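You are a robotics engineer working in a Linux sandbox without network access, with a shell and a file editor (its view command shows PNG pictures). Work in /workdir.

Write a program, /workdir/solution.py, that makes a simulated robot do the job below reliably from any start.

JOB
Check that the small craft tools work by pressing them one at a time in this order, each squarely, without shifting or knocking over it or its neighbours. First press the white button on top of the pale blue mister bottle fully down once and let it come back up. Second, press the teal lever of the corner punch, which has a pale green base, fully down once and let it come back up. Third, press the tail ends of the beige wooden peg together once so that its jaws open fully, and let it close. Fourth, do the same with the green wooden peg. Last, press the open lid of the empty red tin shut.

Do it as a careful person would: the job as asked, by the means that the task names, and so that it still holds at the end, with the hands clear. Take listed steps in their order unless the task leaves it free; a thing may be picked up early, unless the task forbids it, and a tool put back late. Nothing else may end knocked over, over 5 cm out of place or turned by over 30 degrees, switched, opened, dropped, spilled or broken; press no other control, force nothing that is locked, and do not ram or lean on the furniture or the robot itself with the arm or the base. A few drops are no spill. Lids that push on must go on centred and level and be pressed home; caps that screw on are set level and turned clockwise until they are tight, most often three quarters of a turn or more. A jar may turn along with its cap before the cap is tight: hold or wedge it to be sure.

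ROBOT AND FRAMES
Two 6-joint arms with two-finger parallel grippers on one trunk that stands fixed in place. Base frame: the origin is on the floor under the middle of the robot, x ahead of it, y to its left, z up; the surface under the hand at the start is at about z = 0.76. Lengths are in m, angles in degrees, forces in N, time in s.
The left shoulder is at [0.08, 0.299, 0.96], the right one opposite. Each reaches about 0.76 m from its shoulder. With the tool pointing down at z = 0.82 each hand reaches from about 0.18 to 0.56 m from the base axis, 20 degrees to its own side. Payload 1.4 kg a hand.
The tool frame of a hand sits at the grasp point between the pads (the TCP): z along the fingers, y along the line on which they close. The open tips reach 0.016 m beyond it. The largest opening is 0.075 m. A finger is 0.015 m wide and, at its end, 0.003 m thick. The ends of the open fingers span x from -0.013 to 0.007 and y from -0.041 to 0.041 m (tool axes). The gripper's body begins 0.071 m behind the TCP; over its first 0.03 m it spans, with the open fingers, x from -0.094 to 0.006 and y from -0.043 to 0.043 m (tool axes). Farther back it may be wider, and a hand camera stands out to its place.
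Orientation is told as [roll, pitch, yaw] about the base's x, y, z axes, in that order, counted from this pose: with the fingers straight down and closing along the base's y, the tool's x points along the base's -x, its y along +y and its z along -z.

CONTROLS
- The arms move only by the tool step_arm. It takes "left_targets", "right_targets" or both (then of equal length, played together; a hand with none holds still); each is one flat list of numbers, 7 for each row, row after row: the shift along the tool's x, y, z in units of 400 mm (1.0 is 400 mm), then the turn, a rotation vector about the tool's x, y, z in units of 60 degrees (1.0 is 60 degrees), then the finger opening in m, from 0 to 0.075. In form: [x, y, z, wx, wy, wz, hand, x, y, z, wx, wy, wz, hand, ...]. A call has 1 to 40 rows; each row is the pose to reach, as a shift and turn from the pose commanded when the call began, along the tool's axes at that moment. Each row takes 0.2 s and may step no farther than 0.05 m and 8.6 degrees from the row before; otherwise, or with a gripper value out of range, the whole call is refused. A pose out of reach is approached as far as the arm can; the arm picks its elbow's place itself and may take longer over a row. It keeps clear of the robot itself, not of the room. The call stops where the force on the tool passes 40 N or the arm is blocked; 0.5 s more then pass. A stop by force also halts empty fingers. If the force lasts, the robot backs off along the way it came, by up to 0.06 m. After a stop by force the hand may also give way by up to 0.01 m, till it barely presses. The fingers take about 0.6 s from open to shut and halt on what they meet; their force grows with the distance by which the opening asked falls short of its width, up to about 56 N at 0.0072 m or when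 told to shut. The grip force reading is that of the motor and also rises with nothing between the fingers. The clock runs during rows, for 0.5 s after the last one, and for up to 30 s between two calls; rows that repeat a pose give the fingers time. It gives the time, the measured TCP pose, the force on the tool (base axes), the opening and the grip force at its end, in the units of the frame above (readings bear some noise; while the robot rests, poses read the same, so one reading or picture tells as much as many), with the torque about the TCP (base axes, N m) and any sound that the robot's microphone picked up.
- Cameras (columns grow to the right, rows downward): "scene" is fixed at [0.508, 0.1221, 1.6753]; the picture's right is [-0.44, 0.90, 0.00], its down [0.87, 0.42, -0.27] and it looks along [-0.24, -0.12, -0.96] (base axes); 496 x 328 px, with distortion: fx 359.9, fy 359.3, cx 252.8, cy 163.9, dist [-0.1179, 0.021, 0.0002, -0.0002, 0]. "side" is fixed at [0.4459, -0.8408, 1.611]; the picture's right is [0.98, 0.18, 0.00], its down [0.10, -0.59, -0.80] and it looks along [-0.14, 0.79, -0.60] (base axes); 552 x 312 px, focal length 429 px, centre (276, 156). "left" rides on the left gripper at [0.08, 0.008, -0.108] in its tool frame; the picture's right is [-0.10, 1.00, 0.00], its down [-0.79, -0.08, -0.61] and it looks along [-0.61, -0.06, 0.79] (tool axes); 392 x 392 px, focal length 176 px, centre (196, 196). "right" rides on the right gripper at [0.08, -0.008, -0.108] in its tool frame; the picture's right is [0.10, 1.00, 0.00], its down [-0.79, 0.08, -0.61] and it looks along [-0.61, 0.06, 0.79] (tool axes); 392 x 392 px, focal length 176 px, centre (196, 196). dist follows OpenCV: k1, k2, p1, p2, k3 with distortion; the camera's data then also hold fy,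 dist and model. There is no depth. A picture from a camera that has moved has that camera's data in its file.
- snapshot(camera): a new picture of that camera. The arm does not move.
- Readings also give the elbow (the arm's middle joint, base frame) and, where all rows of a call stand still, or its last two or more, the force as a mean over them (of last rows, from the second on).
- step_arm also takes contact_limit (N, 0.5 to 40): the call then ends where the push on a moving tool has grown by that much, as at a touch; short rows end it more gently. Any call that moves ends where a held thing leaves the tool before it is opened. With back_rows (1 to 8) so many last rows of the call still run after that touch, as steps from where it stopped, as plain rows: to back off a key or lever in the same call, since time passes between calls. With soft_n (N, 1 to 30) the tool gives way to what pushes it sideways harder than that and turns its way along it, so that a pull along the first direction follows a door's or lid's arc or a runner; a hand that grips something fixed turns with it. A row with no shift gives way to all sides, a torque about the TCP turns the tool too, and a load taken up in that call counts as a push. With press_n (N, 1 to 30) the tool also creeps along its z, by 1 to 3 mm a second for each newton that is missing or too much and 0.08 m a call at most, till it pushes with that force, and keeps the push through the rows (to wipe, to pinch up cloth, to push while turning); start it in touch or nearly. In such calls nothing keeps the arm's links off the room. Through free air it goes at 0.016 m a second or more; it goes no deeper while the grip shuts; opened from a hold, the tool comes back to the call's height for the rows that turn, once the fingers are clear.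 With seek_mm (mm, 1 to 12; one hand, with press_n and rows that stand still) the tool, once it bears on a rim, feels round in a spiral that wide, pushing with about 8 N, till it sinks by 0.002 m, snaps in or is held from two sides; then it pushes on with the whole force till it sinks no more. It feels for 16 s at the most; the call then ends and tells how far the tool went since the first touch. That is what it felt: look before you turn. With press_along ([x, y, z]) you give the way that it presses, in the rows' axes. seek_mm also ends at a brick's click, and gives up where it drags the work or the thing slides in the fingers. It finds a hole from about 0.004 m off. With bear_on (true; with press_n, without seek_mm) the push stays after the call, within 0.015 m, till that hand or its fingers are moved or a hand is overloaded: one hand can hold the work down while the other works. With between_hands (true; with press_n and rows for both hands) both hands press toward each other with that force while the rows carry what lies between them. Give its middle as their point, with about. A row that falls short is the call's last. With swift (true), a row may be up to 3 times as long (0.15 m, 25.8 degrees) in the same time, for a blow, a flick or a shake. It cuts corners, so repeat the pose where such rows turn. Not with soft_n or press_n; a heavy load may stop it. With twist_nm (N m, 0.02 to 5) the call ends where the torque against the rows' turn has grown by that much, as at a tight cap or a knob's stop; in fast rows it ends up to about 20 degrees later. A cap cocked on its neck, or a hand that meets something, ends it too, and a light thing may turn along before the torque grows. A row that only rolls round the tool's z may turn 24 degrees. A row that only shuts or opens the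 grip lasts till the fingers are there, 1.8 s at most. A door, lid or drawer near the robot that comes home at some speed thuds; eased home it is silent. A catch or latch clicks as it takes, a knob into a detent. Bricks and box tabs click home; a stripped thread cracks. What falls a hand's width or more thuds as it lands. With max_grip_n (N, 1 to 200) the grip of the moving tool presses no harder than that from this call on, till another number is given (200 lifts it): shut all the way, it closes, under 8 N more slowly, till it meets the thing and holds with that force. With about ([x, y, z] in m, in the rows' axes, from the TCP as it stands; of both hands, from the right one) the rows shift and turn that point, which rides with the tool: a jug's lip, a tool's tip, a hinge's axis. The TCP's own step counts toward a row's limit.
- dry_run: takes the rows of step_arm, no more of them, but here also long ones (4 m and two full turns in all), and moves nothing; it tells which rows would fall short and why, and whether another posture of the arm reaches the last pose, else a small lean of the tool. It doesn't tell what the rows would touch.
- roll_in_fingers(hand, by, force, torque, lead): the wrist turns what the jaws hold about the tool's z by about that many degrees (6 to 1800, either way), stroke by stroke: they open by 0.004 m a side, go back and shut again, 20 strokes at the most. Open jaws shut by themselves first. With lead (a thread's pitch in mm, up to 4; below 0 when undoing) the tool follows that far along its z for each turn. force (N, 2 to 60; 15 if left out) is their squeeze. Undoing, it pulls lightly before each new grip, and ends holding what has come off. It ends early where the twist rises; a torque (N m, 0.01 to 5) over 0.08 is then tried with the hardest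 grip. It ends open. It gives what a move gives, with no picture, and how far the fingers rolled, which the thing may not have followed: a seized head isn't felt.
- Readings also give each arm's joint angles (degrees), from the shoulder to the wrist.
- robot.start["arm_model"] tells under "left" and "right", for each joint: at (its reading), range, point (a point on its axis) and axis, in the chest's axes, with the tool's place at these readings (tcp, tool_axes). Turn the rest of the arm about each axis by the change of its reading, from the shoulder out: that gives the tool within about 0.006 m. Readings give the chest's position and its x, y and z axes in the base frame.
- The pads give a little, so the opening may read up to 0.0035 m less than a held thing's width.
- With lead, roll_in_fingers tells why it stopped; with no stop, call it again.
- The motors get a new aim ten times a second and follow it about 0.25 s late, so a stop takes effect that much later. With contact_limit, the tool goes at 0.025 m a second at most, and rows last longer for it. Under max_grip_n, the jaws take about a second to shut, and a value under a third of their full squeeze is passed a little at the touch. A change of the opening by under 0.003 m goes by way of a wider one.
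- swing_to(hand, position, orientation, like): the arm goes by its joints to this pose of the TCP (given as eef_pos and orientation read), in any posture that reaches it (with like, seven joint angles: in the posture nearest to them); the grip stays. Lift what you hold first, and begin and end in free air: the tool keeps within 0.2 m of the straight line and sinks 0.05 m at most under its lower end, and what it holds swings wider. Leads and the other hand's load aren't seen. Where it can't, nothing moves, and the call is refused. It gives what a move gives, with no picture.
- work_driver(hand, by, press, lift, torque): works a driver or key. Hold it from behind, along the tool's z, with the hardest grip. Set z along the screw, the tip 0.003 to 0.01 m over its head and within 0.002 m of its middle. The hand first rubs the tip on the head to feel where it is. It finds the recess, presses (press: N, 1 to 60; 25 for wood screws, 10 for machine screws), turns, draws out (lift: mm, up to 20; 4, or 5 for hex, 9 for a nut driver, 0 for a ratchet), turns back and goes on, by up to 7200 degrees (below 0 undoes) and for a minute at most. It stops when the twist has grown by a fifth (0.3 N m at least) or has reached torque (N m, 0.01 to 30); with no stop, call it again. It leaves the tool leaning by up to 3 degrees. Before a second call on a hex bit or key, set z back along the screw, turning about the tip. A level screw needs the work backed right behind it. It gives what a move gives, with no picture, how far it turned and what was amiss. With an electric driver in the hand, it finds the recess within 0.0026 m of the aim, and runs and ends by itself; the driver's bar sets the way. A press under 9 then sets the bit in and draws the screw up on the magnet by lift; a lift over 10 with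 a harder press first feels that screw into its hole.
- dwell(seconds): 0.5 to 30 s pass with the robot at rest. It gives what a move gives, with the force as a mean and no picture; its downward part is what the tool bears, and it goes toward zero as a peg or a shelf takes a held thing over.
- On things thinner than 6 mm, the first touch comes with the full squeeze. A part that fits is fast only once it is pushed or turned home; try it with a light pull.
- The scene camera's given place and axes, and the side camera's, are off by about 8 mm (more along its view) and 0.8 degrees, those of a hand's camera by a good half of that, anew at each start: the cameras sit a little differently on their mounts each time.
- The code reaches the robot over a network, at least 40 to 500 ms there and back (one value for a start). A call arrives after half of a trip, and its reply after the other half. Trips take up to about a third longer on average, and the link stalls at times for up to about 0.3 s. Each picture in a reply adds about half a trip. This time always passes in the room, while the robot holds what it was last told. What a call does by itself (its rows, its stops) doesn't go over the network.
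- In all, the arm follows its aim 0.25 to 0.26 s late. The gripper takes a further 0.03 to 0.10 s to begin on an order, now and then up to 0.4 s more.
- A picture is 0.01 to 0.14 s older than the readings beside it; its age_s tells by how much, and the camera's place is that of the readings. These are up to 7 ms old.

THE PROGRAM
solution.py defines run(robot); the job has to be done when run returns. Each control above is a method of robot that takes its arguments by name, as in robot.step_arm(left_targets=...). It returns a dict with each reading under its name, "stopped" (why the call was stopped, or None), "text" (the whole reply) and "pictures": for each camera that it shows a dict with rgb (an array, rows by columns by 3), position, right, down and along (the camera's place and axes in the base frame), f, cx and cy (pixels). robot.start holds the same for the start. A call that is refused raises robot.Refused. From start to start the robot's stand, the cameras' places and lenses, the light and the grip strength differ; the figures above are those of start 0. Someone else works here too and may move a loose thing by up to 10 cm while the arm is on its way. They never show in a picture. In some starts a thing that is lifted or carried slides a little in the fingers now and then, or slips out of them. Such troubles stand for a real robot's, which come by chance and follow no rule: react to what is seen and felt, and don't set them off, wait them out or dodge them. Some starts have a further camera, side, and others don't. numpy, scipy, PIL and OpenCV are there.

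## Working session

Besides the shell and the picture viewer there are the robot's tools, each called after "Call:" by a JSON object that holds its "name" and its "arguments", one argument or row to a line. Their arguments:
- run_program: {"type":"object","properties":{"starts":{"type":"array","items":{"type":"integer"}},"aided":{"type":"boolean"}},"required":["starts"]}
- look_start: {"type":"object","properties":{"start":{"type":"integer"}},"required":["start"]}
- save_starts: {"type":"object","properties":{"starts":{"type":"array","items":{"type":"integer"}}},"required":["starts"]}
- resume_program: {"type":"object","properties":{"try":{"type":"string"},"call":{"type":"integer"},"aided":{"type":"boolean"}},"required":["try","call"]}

Start 0 reads:
time_s: 0.0
left_eef_pos: [0.331, 0.2889, 1.0012]
left_orientation: [0.4, -0.4, 0.0]
left_contact_force: [0.3, 0.6, 0.7]
left_wrist_torque: [-0.02, -0.03, 0.0]
left_width: 0.075
left_grip_force: 0.1
left_joint angles: [2.2, 9.2, 0.0, 89.7, 80.7, 90.4, 2.3]
left_elbow: [0.122, 0.298, 1.2209]
right_eef_pos: [0.2717, -0.0137, 0.9815]
right_orientation: [0.4, 0.1, 0.2]
right_contact_force: [-0.6, -0.6, -0.9]
right_wrist_torque: [0.03, 0.0, -0.01]
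right_width: 0.075
right_grip_force: 0.0
right_joint angles: [48.1, 25.1, 0.0, 73.5, 81.1, 89.6, 47.9]
right_elbow: [0.1479, -0.2022, 1.199]
chest position: [0.0001, -0.0, 0.96]
chest axes: [[1.0, -0.0002, 0.0], [0.0002, 1.0, 0.0], [0.0, 0.0, 1.0]]
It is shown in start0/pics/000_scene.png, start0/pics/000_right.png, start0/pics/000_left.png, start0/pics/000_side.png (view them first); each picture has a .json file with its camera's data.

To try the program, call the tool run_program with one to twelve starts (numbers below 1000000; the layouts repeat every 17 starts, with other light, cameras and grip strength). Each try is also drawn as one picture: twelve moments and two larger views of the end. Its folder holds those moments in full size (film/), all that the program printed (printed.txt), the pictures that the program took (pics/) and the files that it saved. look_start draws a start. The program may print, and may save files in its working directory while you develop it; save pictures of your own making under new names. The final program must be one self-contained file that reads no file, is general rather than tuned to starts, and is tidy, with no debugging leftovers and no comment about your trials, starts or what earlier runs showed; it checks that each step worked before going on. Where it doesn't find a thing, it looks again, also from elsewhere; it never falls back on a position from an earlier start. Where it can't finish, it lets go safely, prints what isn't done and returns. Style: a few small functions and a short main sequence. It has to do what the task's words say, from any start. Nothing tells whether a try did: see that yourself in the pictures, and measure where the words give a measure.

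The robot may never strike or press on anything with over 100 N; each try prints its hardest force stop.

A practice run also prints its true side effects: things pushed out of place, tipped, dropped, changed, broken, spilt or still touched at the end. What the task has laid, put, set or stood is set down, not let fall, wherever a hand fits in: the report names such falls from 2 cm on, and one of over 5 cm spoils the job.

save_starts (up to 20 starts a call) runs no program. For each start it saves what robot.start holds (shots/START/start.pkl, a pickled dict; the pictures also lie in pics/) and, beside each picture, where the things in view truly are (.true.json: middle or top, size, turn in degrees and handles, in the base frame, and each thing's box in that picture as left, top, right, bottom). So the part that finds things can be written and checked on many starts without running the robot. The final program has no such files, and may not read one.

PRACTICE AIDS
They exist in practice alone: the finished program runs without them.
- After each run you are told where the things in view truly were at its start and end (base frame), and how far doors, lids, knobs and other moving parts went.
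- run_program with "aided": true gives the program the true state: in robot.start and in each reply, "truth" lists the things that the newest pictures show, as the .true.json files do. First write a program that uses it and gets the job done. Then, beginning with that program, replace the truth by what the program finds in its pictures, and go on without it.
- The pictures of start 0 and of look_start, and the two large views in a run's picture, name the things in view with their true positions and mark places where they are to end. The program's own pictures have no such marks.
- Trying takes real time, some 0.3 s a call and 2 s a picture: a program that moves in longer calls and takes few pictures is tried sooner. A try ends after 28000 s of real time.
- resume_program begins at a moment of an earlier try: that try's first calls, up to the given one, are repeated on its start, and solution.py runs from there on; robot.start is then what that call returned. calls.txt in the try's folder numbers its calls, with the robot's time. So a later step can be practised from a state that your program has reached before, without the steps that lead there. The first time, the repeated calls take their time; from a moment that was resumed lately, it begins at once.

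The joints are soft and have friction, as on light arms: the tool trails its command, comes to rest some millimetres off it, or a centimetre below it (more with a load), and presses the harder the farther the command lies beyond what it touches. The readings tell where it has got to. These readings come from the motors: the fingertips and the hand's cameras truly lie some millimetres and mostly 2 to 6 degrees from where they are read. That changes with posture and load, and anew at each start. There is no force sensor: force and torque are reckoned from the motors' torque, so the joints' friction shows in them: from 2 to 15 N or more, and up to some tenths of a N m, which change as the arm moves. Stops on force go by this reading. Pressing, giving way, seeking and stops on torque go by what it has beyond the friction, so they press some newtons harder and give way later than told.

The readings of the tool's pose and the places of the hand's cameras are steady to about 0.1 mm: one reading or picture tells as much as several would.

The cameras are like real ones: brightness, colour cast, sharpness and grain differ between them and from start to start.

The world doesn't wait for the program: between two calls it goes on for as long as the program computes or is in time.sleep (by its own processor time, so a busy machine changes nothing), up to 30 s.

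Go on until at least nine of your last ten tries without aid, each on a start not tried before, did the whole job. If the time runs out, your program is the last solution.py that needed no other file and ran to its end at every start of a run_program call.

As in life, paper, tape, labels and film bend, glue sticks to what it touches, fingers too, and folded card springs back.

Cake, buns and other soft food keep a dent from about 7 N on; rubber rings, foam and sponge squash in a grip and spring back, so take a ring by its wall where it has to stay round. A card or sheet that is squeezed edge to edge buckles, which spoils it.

```bash
cd /workdir; ls -laR . | head -60; for f in start0/pics/*.json; do echo $f; cat $f; echo; done
```

```text
.:
total 16
drwxr-xr-x  4 agent agent 4096 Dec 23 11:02 .
drwxr-xr-x 22 root  root  4096 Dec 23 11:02 ..
drwxr-xr-x  2 agent agent 4096 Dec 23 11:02 pics
drwxr-xr-x  3 agent agent 4096 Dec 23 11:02 start0

./pics:
total 8
drwxr-xr-x 2 agent agent 4096 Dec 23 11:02 .
drwxr-xr-x 4 agent agent 4096 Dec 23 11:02 ..

./start0:
total 12
drwxr-xr-x 3 agent agent 4096 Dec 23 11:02 .
drwxr-xr-x 4 agent agent 4096 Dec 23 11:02 ..
drwxr-xr-x 2 agent agent 4096 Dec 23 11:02 pics

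./start0/pics:
total 1044
drwxr-xr-x 2 agent agent   4096 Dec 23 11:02 .
drwxr-xr-x 3 agent agent   4096 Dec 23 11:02 ..
-rw-r--r-- 1 agent agent    197 Jan  1  1970 000_left.json
-rw-r--r-- 1 agent agent 234572 Jan  1  1970 000_left.png
-rw-r--r-- 1 agent agent    197 Jan  1  1970 000_right.json
-rw-r--r-- 1 agent agent 244929 Jan  1  1970 000_right.png
-rw-r--r-- 1 agent agent    275 Jan  1  1970 000_scene.json
-rw-r--r-- 1 agent agent 287899 Jan  1  1970 000_scene.png
-rw-r--r-- 1 agent agent    196 Jan  1  1970 000_side.json
-rw-r--r-- 1 agent agent 269278 Jan  1  1970 000_side.png
start0/pics/000_left.json
{"position": [0.2501, 0.2968, 1.109], "right": [0.0959, 0.9954, 0.0068], "down": [0.7835, -0.0797, 0.6164], "along": [0.614, -0.0539, -0.7875], "f": 176.0, "cx": 196.0, "cy": 196.0, "age_s": 0.036}
start0/pics/000_right.json
{"position": [0.193, -0.0239, 1.0902], "right": [-0.1018, 0.9948, 0.008], "down": [0.7887, 0.0758, 0.6101], "along": [0.6064, 0.0685, -0.7923], "f": 176.0, "cx": 196.0, "cy": 196.0, "age_s": 0.025}
start0/pics/000_scene.json
{"position": [0.508, 0.1221, 1.6753], "right": [-0.4388, 0.8986, 0.0], "down": [0.8657, 0.4228, -0.2679], "along": [-0.2408, -0.1176, -0.9634], "f": 359.9, "cx": 252.8, "cy": 163.9, "fy": 359.3, "dist": [-0.1179, 0.021, 0.0002, -0.0002, 0], "model": "radial", "age_s": 0.123}
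start0/pics/000_side.json
{"position": [0.4459, -0.8408, 1.611], "right": [0.9845, 0.1756, 0.0], "down": [0.105, -0.5889, -0.8013], "along": [-0.1407, 0.7889, -0.5982], "f": 428.6, "cx": 276.0, "cy": 156.0, "age_s": 0.117}
```

View /workdir/start0/pics/000_scene.png

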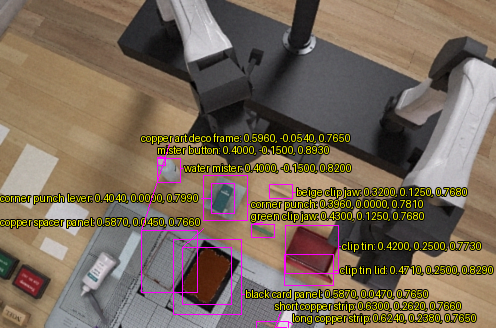

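View /workdir/start0/pics/000_right.png

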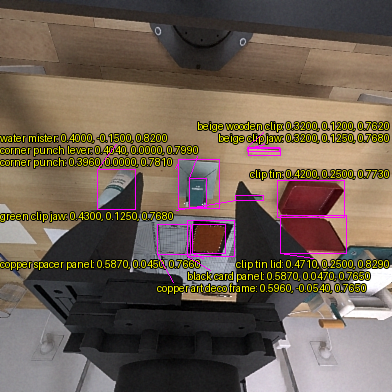

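View /workdir/start0/pics/000_left.png

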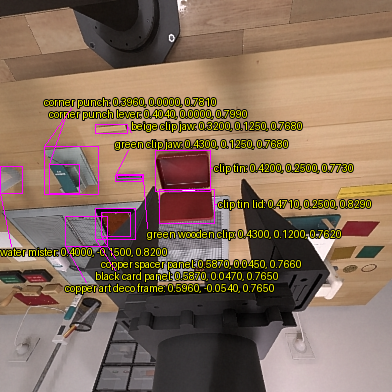

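View /workdir/start0/pics/000_side.png

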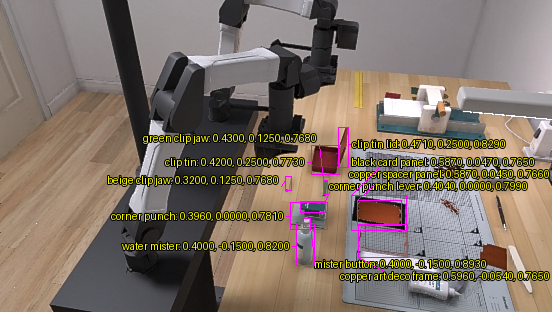

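Call:
{"name": "save_starts", "arguments": {
  "starts": [0,1,2,3,4,5,6,7,8,9,10,11,12,13,14,15,16]
}}

```text
shots/0: start.pkl, pics/000_scene.true.json, pics/000_right.true.json, pics/000_left.true.json, pics/000_side.true.json
shots/1: start.pkl, pics/000_scene.true.json, pics/000_right.true.json, pics/000_left.true.json, pics/000_side.true.json
shots/2: start.pkl, pics/000_scene.true.json, pics/000_right.true.json, pics/000_left.true.json, pics/000_side.true.json
shots/3: start.pkl, pics/000_scene.true.json, pics/000_right.true.json, pics/000_left.true.json, pics/000_side.true.json
shots/4: start.pkl, pics/000_scene.true.json, pics/000_right.true.json, pics/000_left.true.json, pics/000_side.true.json
shots/5: start.pkl, pics/000_scene.true.json, pics/000_right.true.json, pics/000_left.true.json, pics/000_side.true.json
shots/6: start.pkl, pics/000_scene.true.json, pics/000_right.true.json, pics/000_left.true.json, pics/000_side.true.json
shots/7: start.pkl, pics/000_scene.true.json, pics/000_right.true.json, pics/000_left.true.json, pics/000_side.true.json
shots/8: start.pkl, pics/000_scene.true.json, pics/000_right.true.json, pics/000_left.true.json, pics/000_side.true.json
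shots/9: start.pkl, pics/000_scene.true.json, pics/000_right.true.json, pics/000_left.true.json, pics/000_side.true.json
shots/10: start.pkl, pics/000_scene.true.json, pics/000_right.true.json, pics/000_left.true.json, pics/000_side.true.json
shots/11: start.pkl, pics/000_scene.true.json, pics/000_right.true.json, pics/000_left.true.json, pics/000_side.true.json
shots/12: start.pkl, pics/000_scene.true.json, pics/000_right.true.json, pics/000_left.true.json, pics/000_side.true.json
shots/13: start.pkl, pics/000_scene.true.json, pics/000_right.true.json, pics/000_left.true.json, pics/000_side.true.json
shots/14: start.pkl, pics/000_scene.true.json, pics/000_right.true.json, pics/000_left.true.json, pics/000_side.true.json
shots/15: start.pkl, pics/000_scene.true.json, pics/000_right.true.json, pics/000_left.true.json, pics/000_side.true.json
shots/16: start.pkl, pics/000_scene.true.json, pics/000_right.true.json, pics/000_left.true.json, pics/000_side.true.json
```

```bash
cd /workdir; ls shots/0 shots/0/pics; cat shots/0/pics/000_scene.true.json; echo; python3 -c "
import pickle
d=pickle.load(open('shots/0/start.pkl','rb'))
for k,v in d.items():
    if k=='pictures':
        for c,p in v.items(): print(c,{a:(b.shape if a=='rgb' else b) for a,b in p.items()})
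    else: print(k,v)
"; nproc; free -g; python3 -V; pip list 2>/dev/null
```

```text
shots/0:
pics
start.pkl

shots/0/pics:
000_left.json
000_left.png
000_left.true.json
000_right.json
000_right.png
000_right.true.json
000_scene.json
000_scene.png
000_scene.true.json
000_side.json
000_side.png
000_side.true.json
{"time_s": 0.0, "things": [{"name": "mister button", "centre": [0.4, -0.15, 0.893], "handles": [[0.4, -0.15, 0.899]], "moves": "slides", "axis": [0.0, 0.0, -1.0], "now": -0.0, "shut_open": [0.0, 0.006], "box": [157, 157, 165, 165]}, {"name": "corner punch lever", "centre": [0.404, 0.0, 0.799], "handles": [[0.38, 0.0, 0.802]], "moves": "turns", "axis": [0.0, -1.0, 0.0], "pivot": [0.433, 0.0, 0.798], "now": -0.0, "shut_open": [0.0, 11.0], "box": [211, 183, 234, 213]}, {"name": "beige clip jaw", "centre": [0.32, 0.125, 0.768], "moves": "turns", "axis": [1.0, 0.0, 0.0], "pivot": [0.32, 0.124, 0.765], "now": -0.0, "shut_open": [0.0, 12.0], "box": [269, 184, 292, 198]}, {"name": "green clip jaw", "centre": [0.43, 0.125, 0.768], "moves": "turns", "axis": [1.0, 0.0, 0.0], "pivot": [0.43, 0.124, 0.765], "now": -0.0, "shut_open": [0.0, 12.0], "box": [251, 224, 274, 237]}, {"name": "clip tin lid", "centre": [0.471, 0.25, 0.829], "handles": [[0.477, 0.25, 0.87]], "moves": "turns", "axis": [0.0, 1.0, 0.0], "pivot": [0.463, 0.25, 0.787], "now": 100.0, "shut_open": [0.0, 115.0], "box": [284, 254, 333, 285]}, {"name": "corner punch", "centre": [0.396, 0.0, 0.781], "size": [0.08, 0.092, 0.042], "yaw": -90.0, "tilt": 0, "foot_top_z": [0.76, 0.802], "box": [203, 175, 247, 220]}, {"name": "water mister", "centre": [0.4, -0.15, 0.82], "size": [0.04, 0.04, 0.12], "yaw": -90.0, "tilt": 0, "foot_top_z": [0.76, 0.88], "box": [157, 158, 180, 182]}, {"name": "clip tin", "centre": [0.42, 0.25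, 0.773], "size": [0.11, 0.08, 0.026], "yaw": -90.0, "tilt": 0, "foot_top_z": [0.76, 0.786], "box": [285, 225, 338, 273]}, {"name": "beige wooden clip", "centre": [0.32, 0.12, 0.762], "size": [0.06, 0.009, 0.005], "yaw": -90.0, "tilt": 0, "foot_top_z": [0.76, 0.765]}, {"name": "green wooden clip", "centre": [0.43, 0.12, 0.762], "size": [0.06, 0.009, 0.005], "yaw": -90.0, "tilt": 0, "foot_top_z": [0.76, 0.765]}, {"name": "long copper strip", "centre": [0.624, 0.238, 0.765], "size": [0.08, 0.003, 0.001], "yaw": 100.0, "tilt": 0, "foot_top_z": [0.765, 0.766], "box": [256, 321, 288, 331]}, {"name": "short copper strip", "centre": [0.63, 0.262, 0.766], "size": [0.035, 0.004, 0.002], "yaw": 68.0, "tilt": 1, "foot_top_z": [0.765, 0.767], "box": [275, 327, 286, 339]}, {"name": "copper spacer panel", "centre": [0.587, 0.045, 0.766], "size": [0.078, 0.117, 0.0], "yaw": -93.0, "tilt": 0, "foot_top_z": [0.765, 0.766], "box": [182, 247, 231, 304]}, {"name": "black card panel", "centre": [0.587, 0.047, 0.765], "size": [0.104, 0.143, 0.0], "yaw": -94.0, "tilt": 0, "foot_top_z": [0.765, 0.765], "box": [173, 239, 241, 314]}, {"name": "copper art deco frame", "centre": [0.596, -0.054, 0.765], "size": [0.083, 0.121, 0.0], "yaw": -95.0, "tilt": 0, "foot_top_z": [0.765, 0.765], "box": [141, 230, 197, 292]}]}
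stopped None
text time_s: 0.0
left_eef_pos: [0.331, 0.2889, 1.0012]
left_orientation: [0.4, -0.4, 0.0]
left_contact_force: [0.3, 0.6, 0.7]
left_wrist_torque: [-0.02, -0.03, 0.0]
left_width: 0.075
left_grip_force: 0.1
left_joint angles: [2.2, 9.2, 0.0, 89.7, 80.7, 90.4, 2.3]
left_elbow: [0.122, 0.298, 1.2209]
right_eef_pos: [0.2717, -0.0137, 0.9815]
right_orientation: [0.4, 0.1, 0.2]
right_contact_force: [-0.6, -0.6, -0.9]
right_wrist_torque: [0.03, 0.0, -0.01]
right_width: 0.075
right_grip_force: 0.0
right_joint angles: [48.1, 25.1, 0.0, 73.5, 81.1, 89.6, 47.9]
right_elbow: [0.1479, -0.2022, 1.199]
chest position: [0.0001, -0.0, 0.96]
chest axes: [[1.0, -0.0002, 0.0], [0.0002, 1.0, 0.0], [0.0, 0.0, 1.0]]
time_s 0.0
left_eef_pos [0.331, 0.2889, 1.0012]
left_orientation [0.4, -0.4, 0.0]
left_contact_force [0.3, 0.6, 0.7]
left_wrist_torque [-0.02, -0.03, 0.0]
left_width 0.075
left_grip_force 0.1
left_joint angles [2.2, 9.2, 0.0, 89.7, 80.7, 90.4, 2.3]
left_elbow [0.122, 0.298, 1.2209]
right_eef_pos [0.2717, -0.0137, 0.9815]
right_orientation [0.4, 0.1, 0.2]
right_contact_force [-0.6, -0.6, -0.9]
right_wrist_torque [0.03, 0.0, -0.01]
right_width 0.075
right_grip_force 0.0
right_joint angles [48.1, 25.1, 0.0, 73.5, 81.1, 89.6, 47.9]
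right_elbow [0.1479, -0.2022, 1.199]
chest position [0.0001, -0.0, 0.96]
chest axes [[1.0, -0.0002, 0.0], [0.0002, 1.0, 0.0], [0.0, 0.0, 1.0]]
scene {'position': array([0.508 , 0.1221, 1.6753]), 'right': array([-0.4388,  0.8986,  0.    ]), 'down': array([ 0.8657,  0.4228, -0.2679]), 'along': array([-0.2408, -0.1176, -0.9634]), 'f': 359.9, 'cx': 252.8, 'cy': 163.9, 'fy': 359.3, 'dist': array([-0.1179,  0.021 ,  0.0002, -0.0002,  0.    ]), 'model': 'radial', 'age_s': 0.123, 'rgb': (328, 496, 3)}
right {'position': array([ 0.193 , -0.0239,  1.0902]), 'right': array([-0.1018,  0.9948,  0.008 ]), 'down': array([0.7887, 0.0758, 0.6101]), 'along': array([ 0.6064,  0.0685, -0.7923]), 'f': 176.0, 'cx': 196.0, 'cy': 196.0, 'age_s': 0.025, 'rgb': (392, 392, 3)}
left {'position': array([0.2501, 0.2968, 1.109 ]), 'right': array([0.0959, 0.9954, 0.0068]), 'down': array([ 0.7835, -0.0797,  0.6164]), 'along': array([ 0.614 , -0.0539, -0.7875]), 'f': 176.0, 'cx': 196.0, 'cy': 196.0, 'age_s': 0.036, 'rgb': (392, 392, 3)}
side {'position': array([ 0.4459, -0.8408,  1.611 ]), 'right': array([0.9845, 0.1756, 0.    ]), 'down': array([ 0.105 , -0.5889, -0.8013]), 'along': array([-0.1407,  0.7889, -0.5982]), 'f': 428.6, 'cx': 276.0, 'cy': 156.0, 'age_s': 0.117, 'rgb': (312, 552, 3)}
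arm_model {'left': {'at': [2.19, 9.17, 0.0, 89.72, 80.7, 90.38, 2.25], 'range': [[-148.0, 173.0], [-88.0, 118.0], [0.0, 0.0], [2.0, 175.0], [-88.0, 88.0], [2.0, 178.0], [-118.0, 118.0]], 'point': [[0.06, 0.3, -0.0409], [0.08, 0.2992, 0.0], [0.08, 0.2992, 0.0], [0.122, 0.2976, 0.2606], [0.3732, 0.288, 0.282], [0.4132, 0.2865, 0.2083], [0.374, 0.2882, 0.1727]], 'axis': [[0.0, 0.0, -1.0], [0.0382, 0.9993, 0.0], [0.0, 0.0, 0.0], [0.0382, 0.9993, 0.0], [0.0382, 0.9993, 0.0], [0.9992, -0.0382, 0.0071], [-0.0073, -0.0063, 1.0]], 'slides': [False, False, False, False, False, False, False], 'tcp': [0.3309, 0.289, 0.0414], 'tool_axes': [[-1.0, -0.0011, -0.0073], [-0.0011, 1.0, 0.0063], [0.0073, 0.0063, -1.0]]}, 'right': {'at': [48.06, 25.08, 0.0, 73.54, 81.15, 89.62, 47.86], 'range': [[-148.0, 173.0], [-88.0, 118.0], [0.0, 0.0], [2.0, 175.0], [-88.0, 88.0], [2.0, 178.0], [-118.0, 118.0]], 'point': [[0.06, -0.3, -0.0409], [0.0733, -0.2851, 0.0], [0.0733, -0.2851, 0.0], [0.1481, -0.2019, 0.2391], [0.316, -0.015, 0.2617], [0.3427, 0.0146, 0.1879], [0.3162, -0.0145, 0.1524]], 'axis': [[0.0, 0.0, 1.0], [-0.7438, 0.6684, 0.0], [0.0, 0.0, 0.0], [-0.7438, 0.6684, 0.0], [-0.7438, 0.6684, 0.0], [-0.6684, -0.7438, -0.0042], [-0.0022, 0.0076, -1.0]], 'slides': [False, False, False, False, False, False, False], 'tcp': [0.2719, -0.0137, 0.0215], 'tool_axes': [[-1.0, -0.0035, 0.0022], [-0.0035, 1.0, 0.0076], [-0.0022, 0.0076, -1.0]]}}
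2
               total        used        free      shared  buff/cache   available
Mem:               3           0           3           0           0           3
Swap:              0           0           0
Python 3.13.15
```

```bash
cd /workdir; cat > show_truth.py <<'E'
import json,pickle,glob,sys
for s in map(int,sys.argv[1:]):
    T={}
    for f in glob.glob(f'shots/{s}/pics/*.true.json'):
        for t in json.load(open(f))['things']: T[t['name']]=t
    d=pickle.load(open(f'shots/{s}/start.pkl','rb'))
    print('==',s,list(d['pictures']),d['left_eef_pos'],d['right_eef_pos'],d['chest position'],d['pictures']['scene']['position'],d['pictures']['scene']['rgb'].shape,d['pictures']['left']['rgb'].shape,d['pictures']['left']['f'])
    for n,t in T.items():
        if any(k in n for k in ('mister','punch','clip')):
            print('  ',{k:v for k,v in t.items() if k not in('box','moves','tilt')})
    print('  other',[(n,t['centre']) for n,t in T.items() if not any(k in n for k in ('mister','punch','clip'))])
E
python3 show_truth.py 0 1 2 3; python3 -c "
import numpy,scipy,cv2,PIL;print(numpy.__version__,scipy.__version__,cv2.__version__)
import importlib
for m in ['torch','sklearn','matplotlib','mujoco','numba','skimage']:
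    try: importlib.import_module(m);print(m,'ok')
    except Exception as e: print(m,'no')
"; which gcc g++
```

```text
== 0 ['scene', 'right', 'left', 'side'] [0.331, 0.2889, 1.0012] [0.2717, -0.0137, 0.9815] [0.0001, -0.0, 0.96] [0.508  0.1221 1.6753] (328, 496, 3) (392, 392, 3) 176.0
   {'name': 'mister button', 'centre': [0.4, -0.15, 0.893], 'handles': [[0.4, -0.15, 0.899]], 'axis': [0.0, 0.0, -1.0], 'now': -0.0, 'shut_open': [0.0, 0.006]}
   {'name': 'corner punch lever', 'centre': [0.404, 0.0, 0.799], 'handles': [[0.38, 0.0, 0.802]], 'axis': [0.0, -1.0, 0.0], 'pivot': [0.433, 0.0, 0.798], 'now': -0.0, 'shut_open': [0.0, 11.0]}
   {'name': 'beige clip jaw', 'centre': [0.32, 0.125, 0.768], 'axis': [1.0, 0.0, 0.0], 'pivot': [0.32, 0.124, 0.765], 'now': -0.0, 'shut_open': [0.0, 12.0]}
   {'name': 'green clip jaw', 'centre': [0.43, 0.125, 0.768], 'axis': [1.0, 0.0, 0.0], 'pivot': [0.43, 0.124, 0.765], 'now': -0.0, 'shut_open': [0.0, 12.0]}
   {'name': 'clip tin lid', 'centre': [0.471, 0.25, 0.829], 'handles': [[0.477, 0.25, 0.87]], 'axis': [0.0, 1.0, 0.0], 'pivot': [0.463, 0.25, 0.787], 'now': 100.0, 'shut_open': [0.0, 115.0]}
   {'name': 'corner punch', 'centre': [0.396, 0.0, 0.781], 'size': [0.08, 0.092, 0.042], 'yaw': -90.0, 'foot_top_z': [0.76, 0.802]}
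   {'name': 'water mister', 'centre': [0.4, -0.15, 0.82], 'size': [0.04, 0.04, 0.12], 'yaw': -90.0, 'foot_top_z': [0.76, 0.88]}
   {'name': 'clip tin', 'centre': [0.42, 0.25, 0.773], 'size': [0.11, 0.08, 0.026], 'yaw': -90.0, 'foot_top_z': [0.76, 0.786]}
   {'name': 'beige wooden clip', 'centre': [0.32, 0.12, 0.762], 'size': [0.06, 0.009, 0.005], 'yaw': -90.0, 'foot_top_z': [0.76, 0.765]}
   {'name': 'green wooden clip', 'centre': [0.43, 0.12, 0.762], 'size': [0.06, 0.009, 0.005], 'yaw': -90.0, 'foot_top_z': [0.76, 0.765]}
  other [('long copper strip', [0.624, 0.238, 0.765]), ('short copper strip', [0.63, 0.262, 0.766]), ('copper spacer panel', [0.587, 0.045, 0.766]), ('black card panel', [0.587, 0.047, 0.765]), ('copper art deco frame', [0.596, -0.054, 0.765])]
== 1 ['scene', 'right', 'left', 'side'] [0.2524, 0.1009, 1.0162] [0.3066, -0.1278, 0.9805] [0.0001, 0.0001, 0.9599] [ 0.4683 -0.0056  1.6826] (328, 496, 3) (392, 392, 3) 176.0
   {'name': 'mister button', 'centre': [0.4, -0.25, 0.893], 'handles': [[0.4, -0.25, 0.899]], 'axis': [0.0, 0.0, -1.0], 'now': -0.0, 'shut_open': [0.0, 0.006]}
   {'name': 'corner punch lever', 'centre': [0.404, -0.1, 0.799], 'handles': [[0.38, -0.1, 0.802]], 'axis': [0.0, -1.0, 0.0], 'pivot': [0.433, -0.1, 0.798], 'now': -0.0, 'shut_open': [0.0, 11.0]}
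   {'name': 'beige clip jaw', 'centre': [0.32, 0.025, 0.768], 'axis': [1.0, 0.0, 0.0], 'pivot': [0.32, 0.024, 0.765], 'now': -0.0, 'shut_open': [0.0, 12.0]}
   {'name': 'green clip jaw', 'centre': [0.43, 0.025, 0.768], 'axis': [1.0, 0.0, 0.0], 'pivot': [0.43, 0.024, 0.765], 'now': -0.0, 'shut_open': [0.0, 12.0]}
   {'name': 'clip tin lid', 'centre': [0.471, 0.15, 0.829], 'handles': [[0.477, 0.15, 0.87]], 'axis': [0.0, 1.0, 0.0], 'pivot': [0.463, 0.15, 0.787], 'now': 100.0, 'shut_open': [0.0, 115.0]}
   {'name': 'water mister', 'centre': [0.4, -0.25, 0.82], 'size': [0.04, 0.04, 0.12], 'yaw': -90.0, 'foot_top_z': [0.76, 0.88]}
   {'name': 'corner punch', 'centre': [0.396, -0.1, 0.781], 'size': [0.08, 0.092, 0.042], 'yaw': -90.0, 'foot_top_z': [0.76, 0.802]}
   {'name': 'beige wooden clip', 'centre': [0.32, 0.02, 0.762], 'size': [0.06, 0.009, 0.005], 'yaw': -90.0, 'foot_top_z': [0.76, 0.765]}
   {'name': 'green wooden clip', 'centre': [0.43, 0.02, 0.762], 'size': [0.06, 0.009, 0.005], 'yaw': -90.0, 'foot_top_z': [0.76, 0.765]}
   {'name': 'clip tin', 'centre': [0.42, 0.15, 0.773], 'size': [0.11, 0.08, 0.026], 'yaw': -90.0, 'foot_top_z': [0.76, 0.786]}
  other [('copper spacer panel', [0.587, -0.055, 0.766]), ('black card panel', [0.587, -0.053, 0.765]), ('copper art deco frame', [0.596, -0.154, 0.765]), ('glass craft mat', [0.691, -0.053, 0.762]), ('long copper strip', [0.624, 0.138, 0.765])]
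== 2 ['scene', 'right', 'left', 'side'] [0.2962, 0.1553, 0.9807] [0.2655, -0.069, 0.9815] [-0.0, -0.0001, 0.9601] [0.5021 0.1152 2.036 ] (328, 496, 3) (392, 392, 3) 176.0
   {'name': 'mister button', 'centre': [0.4, -0.2, 0.893], 'handles': [[0.4, -0.2, 0.899]], 'axis': [0.0, 0.0, -1.0], 'now': -0.0, 'shut_open': [0.0, 0.006]}
   {'name': 'corner punch lever', 'centre': [0.404, -0.05, 0.799], 'handles': [[0.38, -0.05, 0.802]], 'axis': [0.0, -1.0, 0.0], 'pivot': [0.433, -0.05, 0.798], 'now': -0.0, 'shut_open': [0.0, 11.0]}
   {'name': 'beige clip jaw', 'centre': [0.32, 0.075, 0.768], 'axis': [1.0, 0.0, 0.0], 'pivot': [0.32, 0.074, 0.765], 'now': -0.0, 'shut_open': [0.0, 12.0]}
   {'name': 'green clip jaw', 'centre': [0.43, 0.075, 0.768], 'axis': [1.0, 0.0, 0.0], 'pivot': [0.43, 0.074, 0.765], 'now': -0.0, 'shut_open': [0.0, 12.0]}
   {'name': 'clip tin lid', 'centre': [0.471, 0.2, 0.829], 'handles': [[0.477, 0.2, 0.87]], 'axis': [0.0, 1.0, 0.0], 'pivot': [0.463, 0.2, 0.787], 'now': 100.0, 'shut_open': [0.0, 115.0]}
   {'name': 'beige wooden clip', 'centre': [0.32, 0.07, 0.762], 'size': [0.06, 0.009, 0.005], 'yaw': -90.0, 'foot_top_z': [0.76, 0.765]}
   {'name': 'water mister', 'centre': [0.4, -0.2, 0.82], 'size': [0.04, 0.04, 0.12], 'yaw': -90.0, 'foot_top_z': [0.76, 0.88]}
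   {'name': 'clip tin', 'centre': [0.42, 0.2, 0.773], 'size': [0.11, 0.08, 0.026], 'yaw': -90.0, 'foot_top_z': [0.76, 0.786]}
   {'name': 'corner punch', 'centre': [0.396, -0.05, 0.781], 'size': [0.08, 0.092, 0.042], 'yaw': -90.0, 'foot_top_z': [0.76, 0.802]}
   {'name': 'green wooden clip', 'centre': [0.43, 0.07, 0.762], 'size': [0.06, 0.009, 0.005], 'yaw': -90.0, 'foot_top_z': [0.76, 0.765]}
  other [('copper spacer panel', [0.587, -0.005, 0.766]), ('copper art deco frame', [0.596, -0.104, 0.765]), ('black card panel', [0.587, -0.003, 0.765]), ('long copper strip', [0.624, 0.188, 0.765])]
== 3 ['scene', 'right', 'left', 'side'] [0.2979, 0.2575, 0.9808] [0.273, -0.0032, 0.9819] [-0.0001, 0.0001, 0.96] [ 0.5347 -0.1487  1.6622] (328, 496, 3) (392, 392, 3) 176.0
   {'name': 'mister button', 'centre': [0.4, -0.15, 0.893], 'handles': [[0.4, -0.15, 0.899]], 'axis': [0.0, 0.0, -1.0], 'now': -0.0, 'shut_open': [0.0, 0.006]}
   {'name': 'corner punch lever', 'centre': [0.404, 0.0, 0.799], 'handles': [[0.38, 0.0, 0.802]], 'axis': [0.0, -1.0, 0.0], 'pivot': [0.433, 0.0, 0.798], 'now': -0.0, 'shut_open': [0.0, 11.0]}
   {'name': 'beige clip jaw', 'centre': [0.32, 0.125, 0.768], 'axis': [1.0, 0.0, 0.0], 'pivot': [0.32, 0.124, 0.765], 'now': -0.0, 'shut_open': [0.0, 12.0]}
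   {'name': 'green clip jaw', 'centre': [0.43, 0.125, 0.768], 'axis': [1.0, 0.0, 0.0], 'pivot': [0.43, 0.124, 0.765], 'now': -0.0, 'shut_open': [0.0, 12.0]}
   {'name': 'clip tin lid', 'centre': [0.471, 0.25, 0.829], 'handles': [[0.477, 0.25, 0.87]], 'axis': [0.0, 1.0, 0.0], 'pivot': [0.463, 0.25, 0.787], 'now': 100.0, 'shut_open': [0.0, 115.0]}
   {'name': 'corner punch', 'centre': [0.396, 0.0, 0.781], 'size': [0.08, 0.092, 0.042], 'yaw': -90.0, 'foot_top_z': [0.76, 0.802]}
   {'name': 'clip tin', 'centre': [0.42, 0.25, 0.773], 'size': [0.11, 0.08, 0.026], 'yaw': -90.0, 'foot_top_z': [0.76, 0.786]}
   {'name': 'water mister', 'centre': [0.4, -0.15, 0.82], 'size': [0.04, 0.04, 0.12], 'yaw': -90.0, 'foot_top_z': [0.76, 0.88]}
   {'name': 'beige wooden clip', 'centre': [0.32, 0.12, 0.762], 'size': [0.06, 0.009, 0.005], 'yaw': -90.0, 'foot_top_z': [0.76, 0.765]}
  other [('copper spacer panel', [0.587, 0.045, 0.766]), ('black card panel', [0.587, 0.047, 0.765]), ('copper art deco frame', [0.596, -0.054, 0.765]), ('long copper strip', [0.624, 0.238, 0.765]), ('short copper strip', [0.63, 0.262, 0.766])]
2.3.5 1.16.1 4.12.0
torch no
sklearn no
matplotlib no
mujoco ok
numba no
skimage nowhich: no gcc in (/usr/local/sbin:/usr/local/bin:/usr/sbin:/usr/bin:/sbin:/bin)
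which: no g++ in (/usr/local/sbin:/usr/local/bin:/usr/sbin:/usr/bin:/sbin:/bin)
```

```bash
cd /workdir; cat > show2.py <<'E'
import json,pickle,glob,sys
for s in map(int,sys.argv[1:]):
    T={}
    for f in glob.glob(f'shots/{s}/pics/*.true.json'):
        for t in json.load(open(f))['things']: T[t['name']]=t
    d=pickle.load(open(f'shots/{s}/start.pkl','rb'))
    print('==',s,list(d['pictures']),d['left_eef_pos'],d['right_eef_pos'],d['pictures']['scene']['position'],d['pictures']['scene']['f'],d['pictures']['left']['f'])
    print('    ',' | '.join(f"{n[:8]} {t['centre']} {t.get('yaw',t.get('now'))}" for n,t in sorted(T.items()) if n in ('water mister','corner punch','beige wooden clip','green wooden clip','clip tin','clip tin lid')))
E
python3 show2.py $(seq 0 16)
python3 -c "
from PIL import Image
import numpy as np
for cam,(w,h),nc in (('scene',(496,328),3),('left',(392,392),4),('right',(392,392),4)):
    for part,rng in (('a',range(0,9)),('b',range(9,17))):
        ims=[Image.open(f'shots/{s}/pics/000_{cam}.png') for s in rng]
        nr=(len(ims)+nc-1)//nc
        M=Image.new('RGB',(w*nc,h*nr))
        for i,im in enumerate(ims): M.paste(im,((i%nc)*w,(i//nc)*h))
        M.save(f'/tmp/m_{cam}_{part}.png')
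"
```

```text
== 0 ['scene', 'right', 'left', 'side'] [0.331, 0.2889, 1.0012] [0.2717, -0.0137, 0.9815] [0.508  0.1221 1.6753] 359.9 176.0
     beige wo [0.32, 0.12, 0.762] -90.0 | clip tin [0.42, 0.25, 0.773] -90.0 | clip tin [0.471, 0.25, 0.829] 100.0 | corner p [0.396, 0.0, 0.781] -90.0 | green wo [0.43, 0.12, 0.762] -90.0 | water mi [0.4, -0.15, 0.82] -90.0
== 1 ['scene', 'right', 'left', 'side'] [0.2524, 0.1009, 1.0162] [0.3066, -0.1278, 0.9805] [ 0.4683 -0.0056  1.6826] 361.0 176.0
     beige wo [0.32, 0.02, 0.762] -90.0 | clip tin [0.42, 0.15, 0.773] -90.0 | clip tin [0.471, 0.15, 0.829] 100.0 | corner p [0.396, -0.1, 0.781] -90.0 | green wo [0.43, 0.02, 0.762] -90.0 | water mi [0.4, -0.25, 0.82] -90.0
== 2 ['scene', 'right', 'left', 'side'] [0.2962, 0.1553, 0.9807] [0.2655, -0.069, 0.9815] [0.5021 0.1152 2.036 ] 396.8 176.0
     beige wo [0.32, 0.07, 0.762] -90.0 | clip tin [0.42, 0.2, 0.773] -90.0 | clip tin [0.471, 0.2, 0.829] 100.0 | corner p [0.396, -0.05, 0.781] -90.0 | green wo [0.43, 0.07, 0.762] -90.0 | water mi [0.4, -0.2, 0.82] -90.0
== 3 ['scene', 'right', 'left', 'side'] [0.2979, 0.2575, 0.9808] [0.273, -0.0032, 0.9819] [ 0.5347 -0.1487  1.6622] 396.8 176.0
     beige wo [0.32, 0.12, 0.762] -90.0 | clip tin [0.42, 0.25, 0.773] -90.0 | clip tin [0.471, 0.25, 0.829] 100.0 | corner p [0.396, 0.0, 0.781] -90.0 | water mi [0.4, -0.15, 0.82] -90.0
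== 4 ['scene', 'right', 'left', 'side'] [0.2874, 0.1662, 1.0203] [0.2721, -0.4544, 0.9781] [ 0.4682 -0.243   1.7476] 396.2 176.0
     beige wo [0.32, 0.02, 0.762] -90.0 | clip tin [0.42, 0.15, 0.773] -90.0 | clip tin [0.471, 0.15, 0.829] 100.0 | corner p [0.396, -0.1, 0.781] -90.0 | green wo [0.43, 0.02, 0.762] -90.0 | water mi [0.4, -0.25, 0.82] -90.0
== 5 ['scene', 'right', 'left', 'side'] [0.3184, 0.2321, 0.9804] [0.2707, -0.0457, 0.9821] [ 0.4905 -0.0481  1.6764] 396.8 176.0
     beige wo [0.32, 0.07, 0.762] -90.0 | clip tin [0.42, 0.2, 0.773] -90.0 | clip tin [0.471, 0.2, 0.829] 100.0 | corner p [0.396, -0.05, 0.781] -90.0 | green wo [0.43, 0.07, 0.762] -90.0 | water mi [0.4, -0.2, 0.82] -90.0
== 6 ['scene', 'right', 'left', 'side'] [0.3008, 0.253, 0.9806] [0.2691, -0.0488, 0.981] [ 0.6005 -0.196   2.0083] 396.8 176.0
     beige wo [0.32, 0.12, 0.762] -90.0 | clip tin [0.42, 0.25, 0.773] -90.0 | clip tin [0.471, 0.25, 0.829] 100.0 | corner p [0.396, 0.0, 0.781] -90.0 | green wo [0.43, 0.12, 0.762] -90.0 | water mi [0.4, -0.15, 0.82] -90.0
== 7 ['scene', 'right', 'left', 'side'] [0.3038, 0.1402, 0.981] [0.273, -0.4534, 0.9795] [ 0.3656 -0.3278  1.7541] 396.8 176.0
     beige wo [0.32, 0.02, 0.762] -90.0 | clip tin [0.42, 0.15, 0.773] -90.0 | clip tin [0.471, 0.15, 0.829] 100.0 | corner p [0.396, -0.1, 0.781] -90.0 | green wo [0.43, 0.02, 0.762] -90.0 | water mi [0.4, -0.25, 0.82] -90.0
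== 8 ['scene', 'right', 'left', 'side'] [0.2928, 0.1597, 0.981] [0.2656, -0.0639, 0.9809] [0.4691 0.0482 2.0475] 396.8 176.0
     beige wo [0.32, 0.07, 0.762] -90.0 | clip tin [0.42, 0.2, 0.773] -90.0 | clip tin [0.471, 0.2, 0.829] 100.0 | corner p [0.396, -0.05, 0.781] -90.0 | green wo [0.43, 0.07, 0.762] -90.0 | water mi [0.4, -0.2, 0.82] -90.0
== 9 ['scene', 'right', 'left', 'side'] [0.3153, 0.2399, 0.9809] [0.2995, -0.3968, 0.9777] [ 0.3677 -0.3043  1.7551] 396.8 176.0
     beige wo [0.32, 0.12, 0.762] -90.0 | clip tin [0.42, 0.25, 0.773] -90.0 | clip tin [0.471, 0.25, 0.829] 100.0 | corner p [0.396, 0.0, 0.781] -90.0 | green wo [0.43, 0.12, 0.762] -90.0 | water mi [0.4, -0.15, 0.82] -90.0
== 10 ['scene', 'right', 'left', 'side'] [0.311, 0.124, 0.9814] [0.2701, -0.4501, 0.9773] [ 0.4786 -0.3196  1.737 ] 396.8 176.0
     beige wo [0.32, 0.02, 0.762] -90.0 | clip tin [0.42, 0.15, 0.773] -90.0 | clip tin [0.471, 0.15, 0.829] 100.0 | corner p [0.396, -0.1, 0.781] -90.0 | green wo [0.43, 0.02, 0.762] -90.0 | water mi [0.4, -0.25, 0.82] -90.0
== 11 ['scene', 'right', 'left', 'side'] [0.364, 0.2153, 0.9815] [0.262, -0.0798, 0.9808] [ 0.408  -0.0989  1.6933] 392.3 176.0
     beige wo [0.32, 0.07, 0.762] -90.0 | clip tin [0.42, 0.2, 0.773] -90.0 | clip tin [0.471, 0.2, 0.829] 100.0 | corner p [0.396, -0.05, 0.781] -90.0 | green wo [0.43, 0.07, 0.762] -90.0 | water mi [0.4, -0.2, 0.82] -90.0
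== 12 ['scene', 'right', 'left', 'side'] [0.3352, 0.2063, 0.9816] [0.2722, -0.4538, 0.9787] [ 0.3666 -0.4351  1.6864] 396.8 176.0
     beige wo [0.32, 0.02, 0.762] -90.0 | clip tin [0.42, 0.15, 0.773] -90.0 | clip tin [0.471, 0.15, 0.829] 100.0 | corner p [0.396, -0.1, 0.781] -90.0 | green wo [0.43, 0.02, 0.762] -90.0 | water mi [0.4, -0.25, 0.82] -90.0
== 13 ['scene', 'right', 'left', 'side'] [0.3348, 0.2118, 0.9811] [0.2661, -0.0646, 1.0036] [ 0.2719 -0.1543  2.047 ] 396.8 176.0
     beige wo [0.32, 0.07, 0.762] -90.0 | clip tin [0.42, 0.2, 0.773] -90.0 | clip tin [0.471, 0.2, 0.829] 100.0 | corner p [0.396, -0.05, 0.781] -90.0 | green wo [0.43, 0.07, 0.762] -90.0 | water mi [0.4, -0.2, 0.82] -90.0
== 14 ['scene', 'right', 'left', 'side'] [0.2873, 0.1661, 0.9808] [0.2884, -0.4244, 1.022] [ 0.3912 -0.2657  1.758 ] 396.8 176.0
     beige wo [0.32, 0.07, 0.762] -90.0 | clip tin [0.42, 0.2, 0.773] -90.0 | clip tin [0.471, 0.2, 0.829] 100.0 | corner p [0.396, -0.05, 0.781] -90.0 | green wo [0.43, 0.07, 0.762] -90.0 | water mi [0.4, -0.2, 0.82] -90.0
== 15 ['scene', 'right', 'left', 'side'] [0.3381, 0.2037, 0.981] [0.2653, -0.0667, 0.9813] [ 0.5494 -0.0978  1.6661] 396.8 176.0
     beige wo [0.32, 0.07, 0.762] -90.0 | clip tin [0.42, 0.2, 0.773] -90.0 | clip tin [0.471, 0.2, 0.829] 100.0 | corner p [0.396, -0.05, 0.781] -90.0 | green wo [0.43, 0.07, 0.762] -90.0 | water mi [0.4, -0.2, 0.82] -90.0
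== 16 ['scene', 'right', 'left', 'side'] [0.3171, 0.2343, 1.0117] [0.2852, -0.4231, 0.9793] [ 0.0166 -0.1411  1.7147] 368.0 176.0
     beige wo [0.32, 0.07, 0.762] -90.0 | clip tin [0.42, 0.2, 0.773] -90.0 | clip tin [0.471, 0.2, 0.829] 100.0 | corner p [0.396, -0.05, 0.781] -90.0 | green wo [0.43, 0.07, 0.762] -90.0 | water mi [0.4, -0.2, 0.82] -90.0
```

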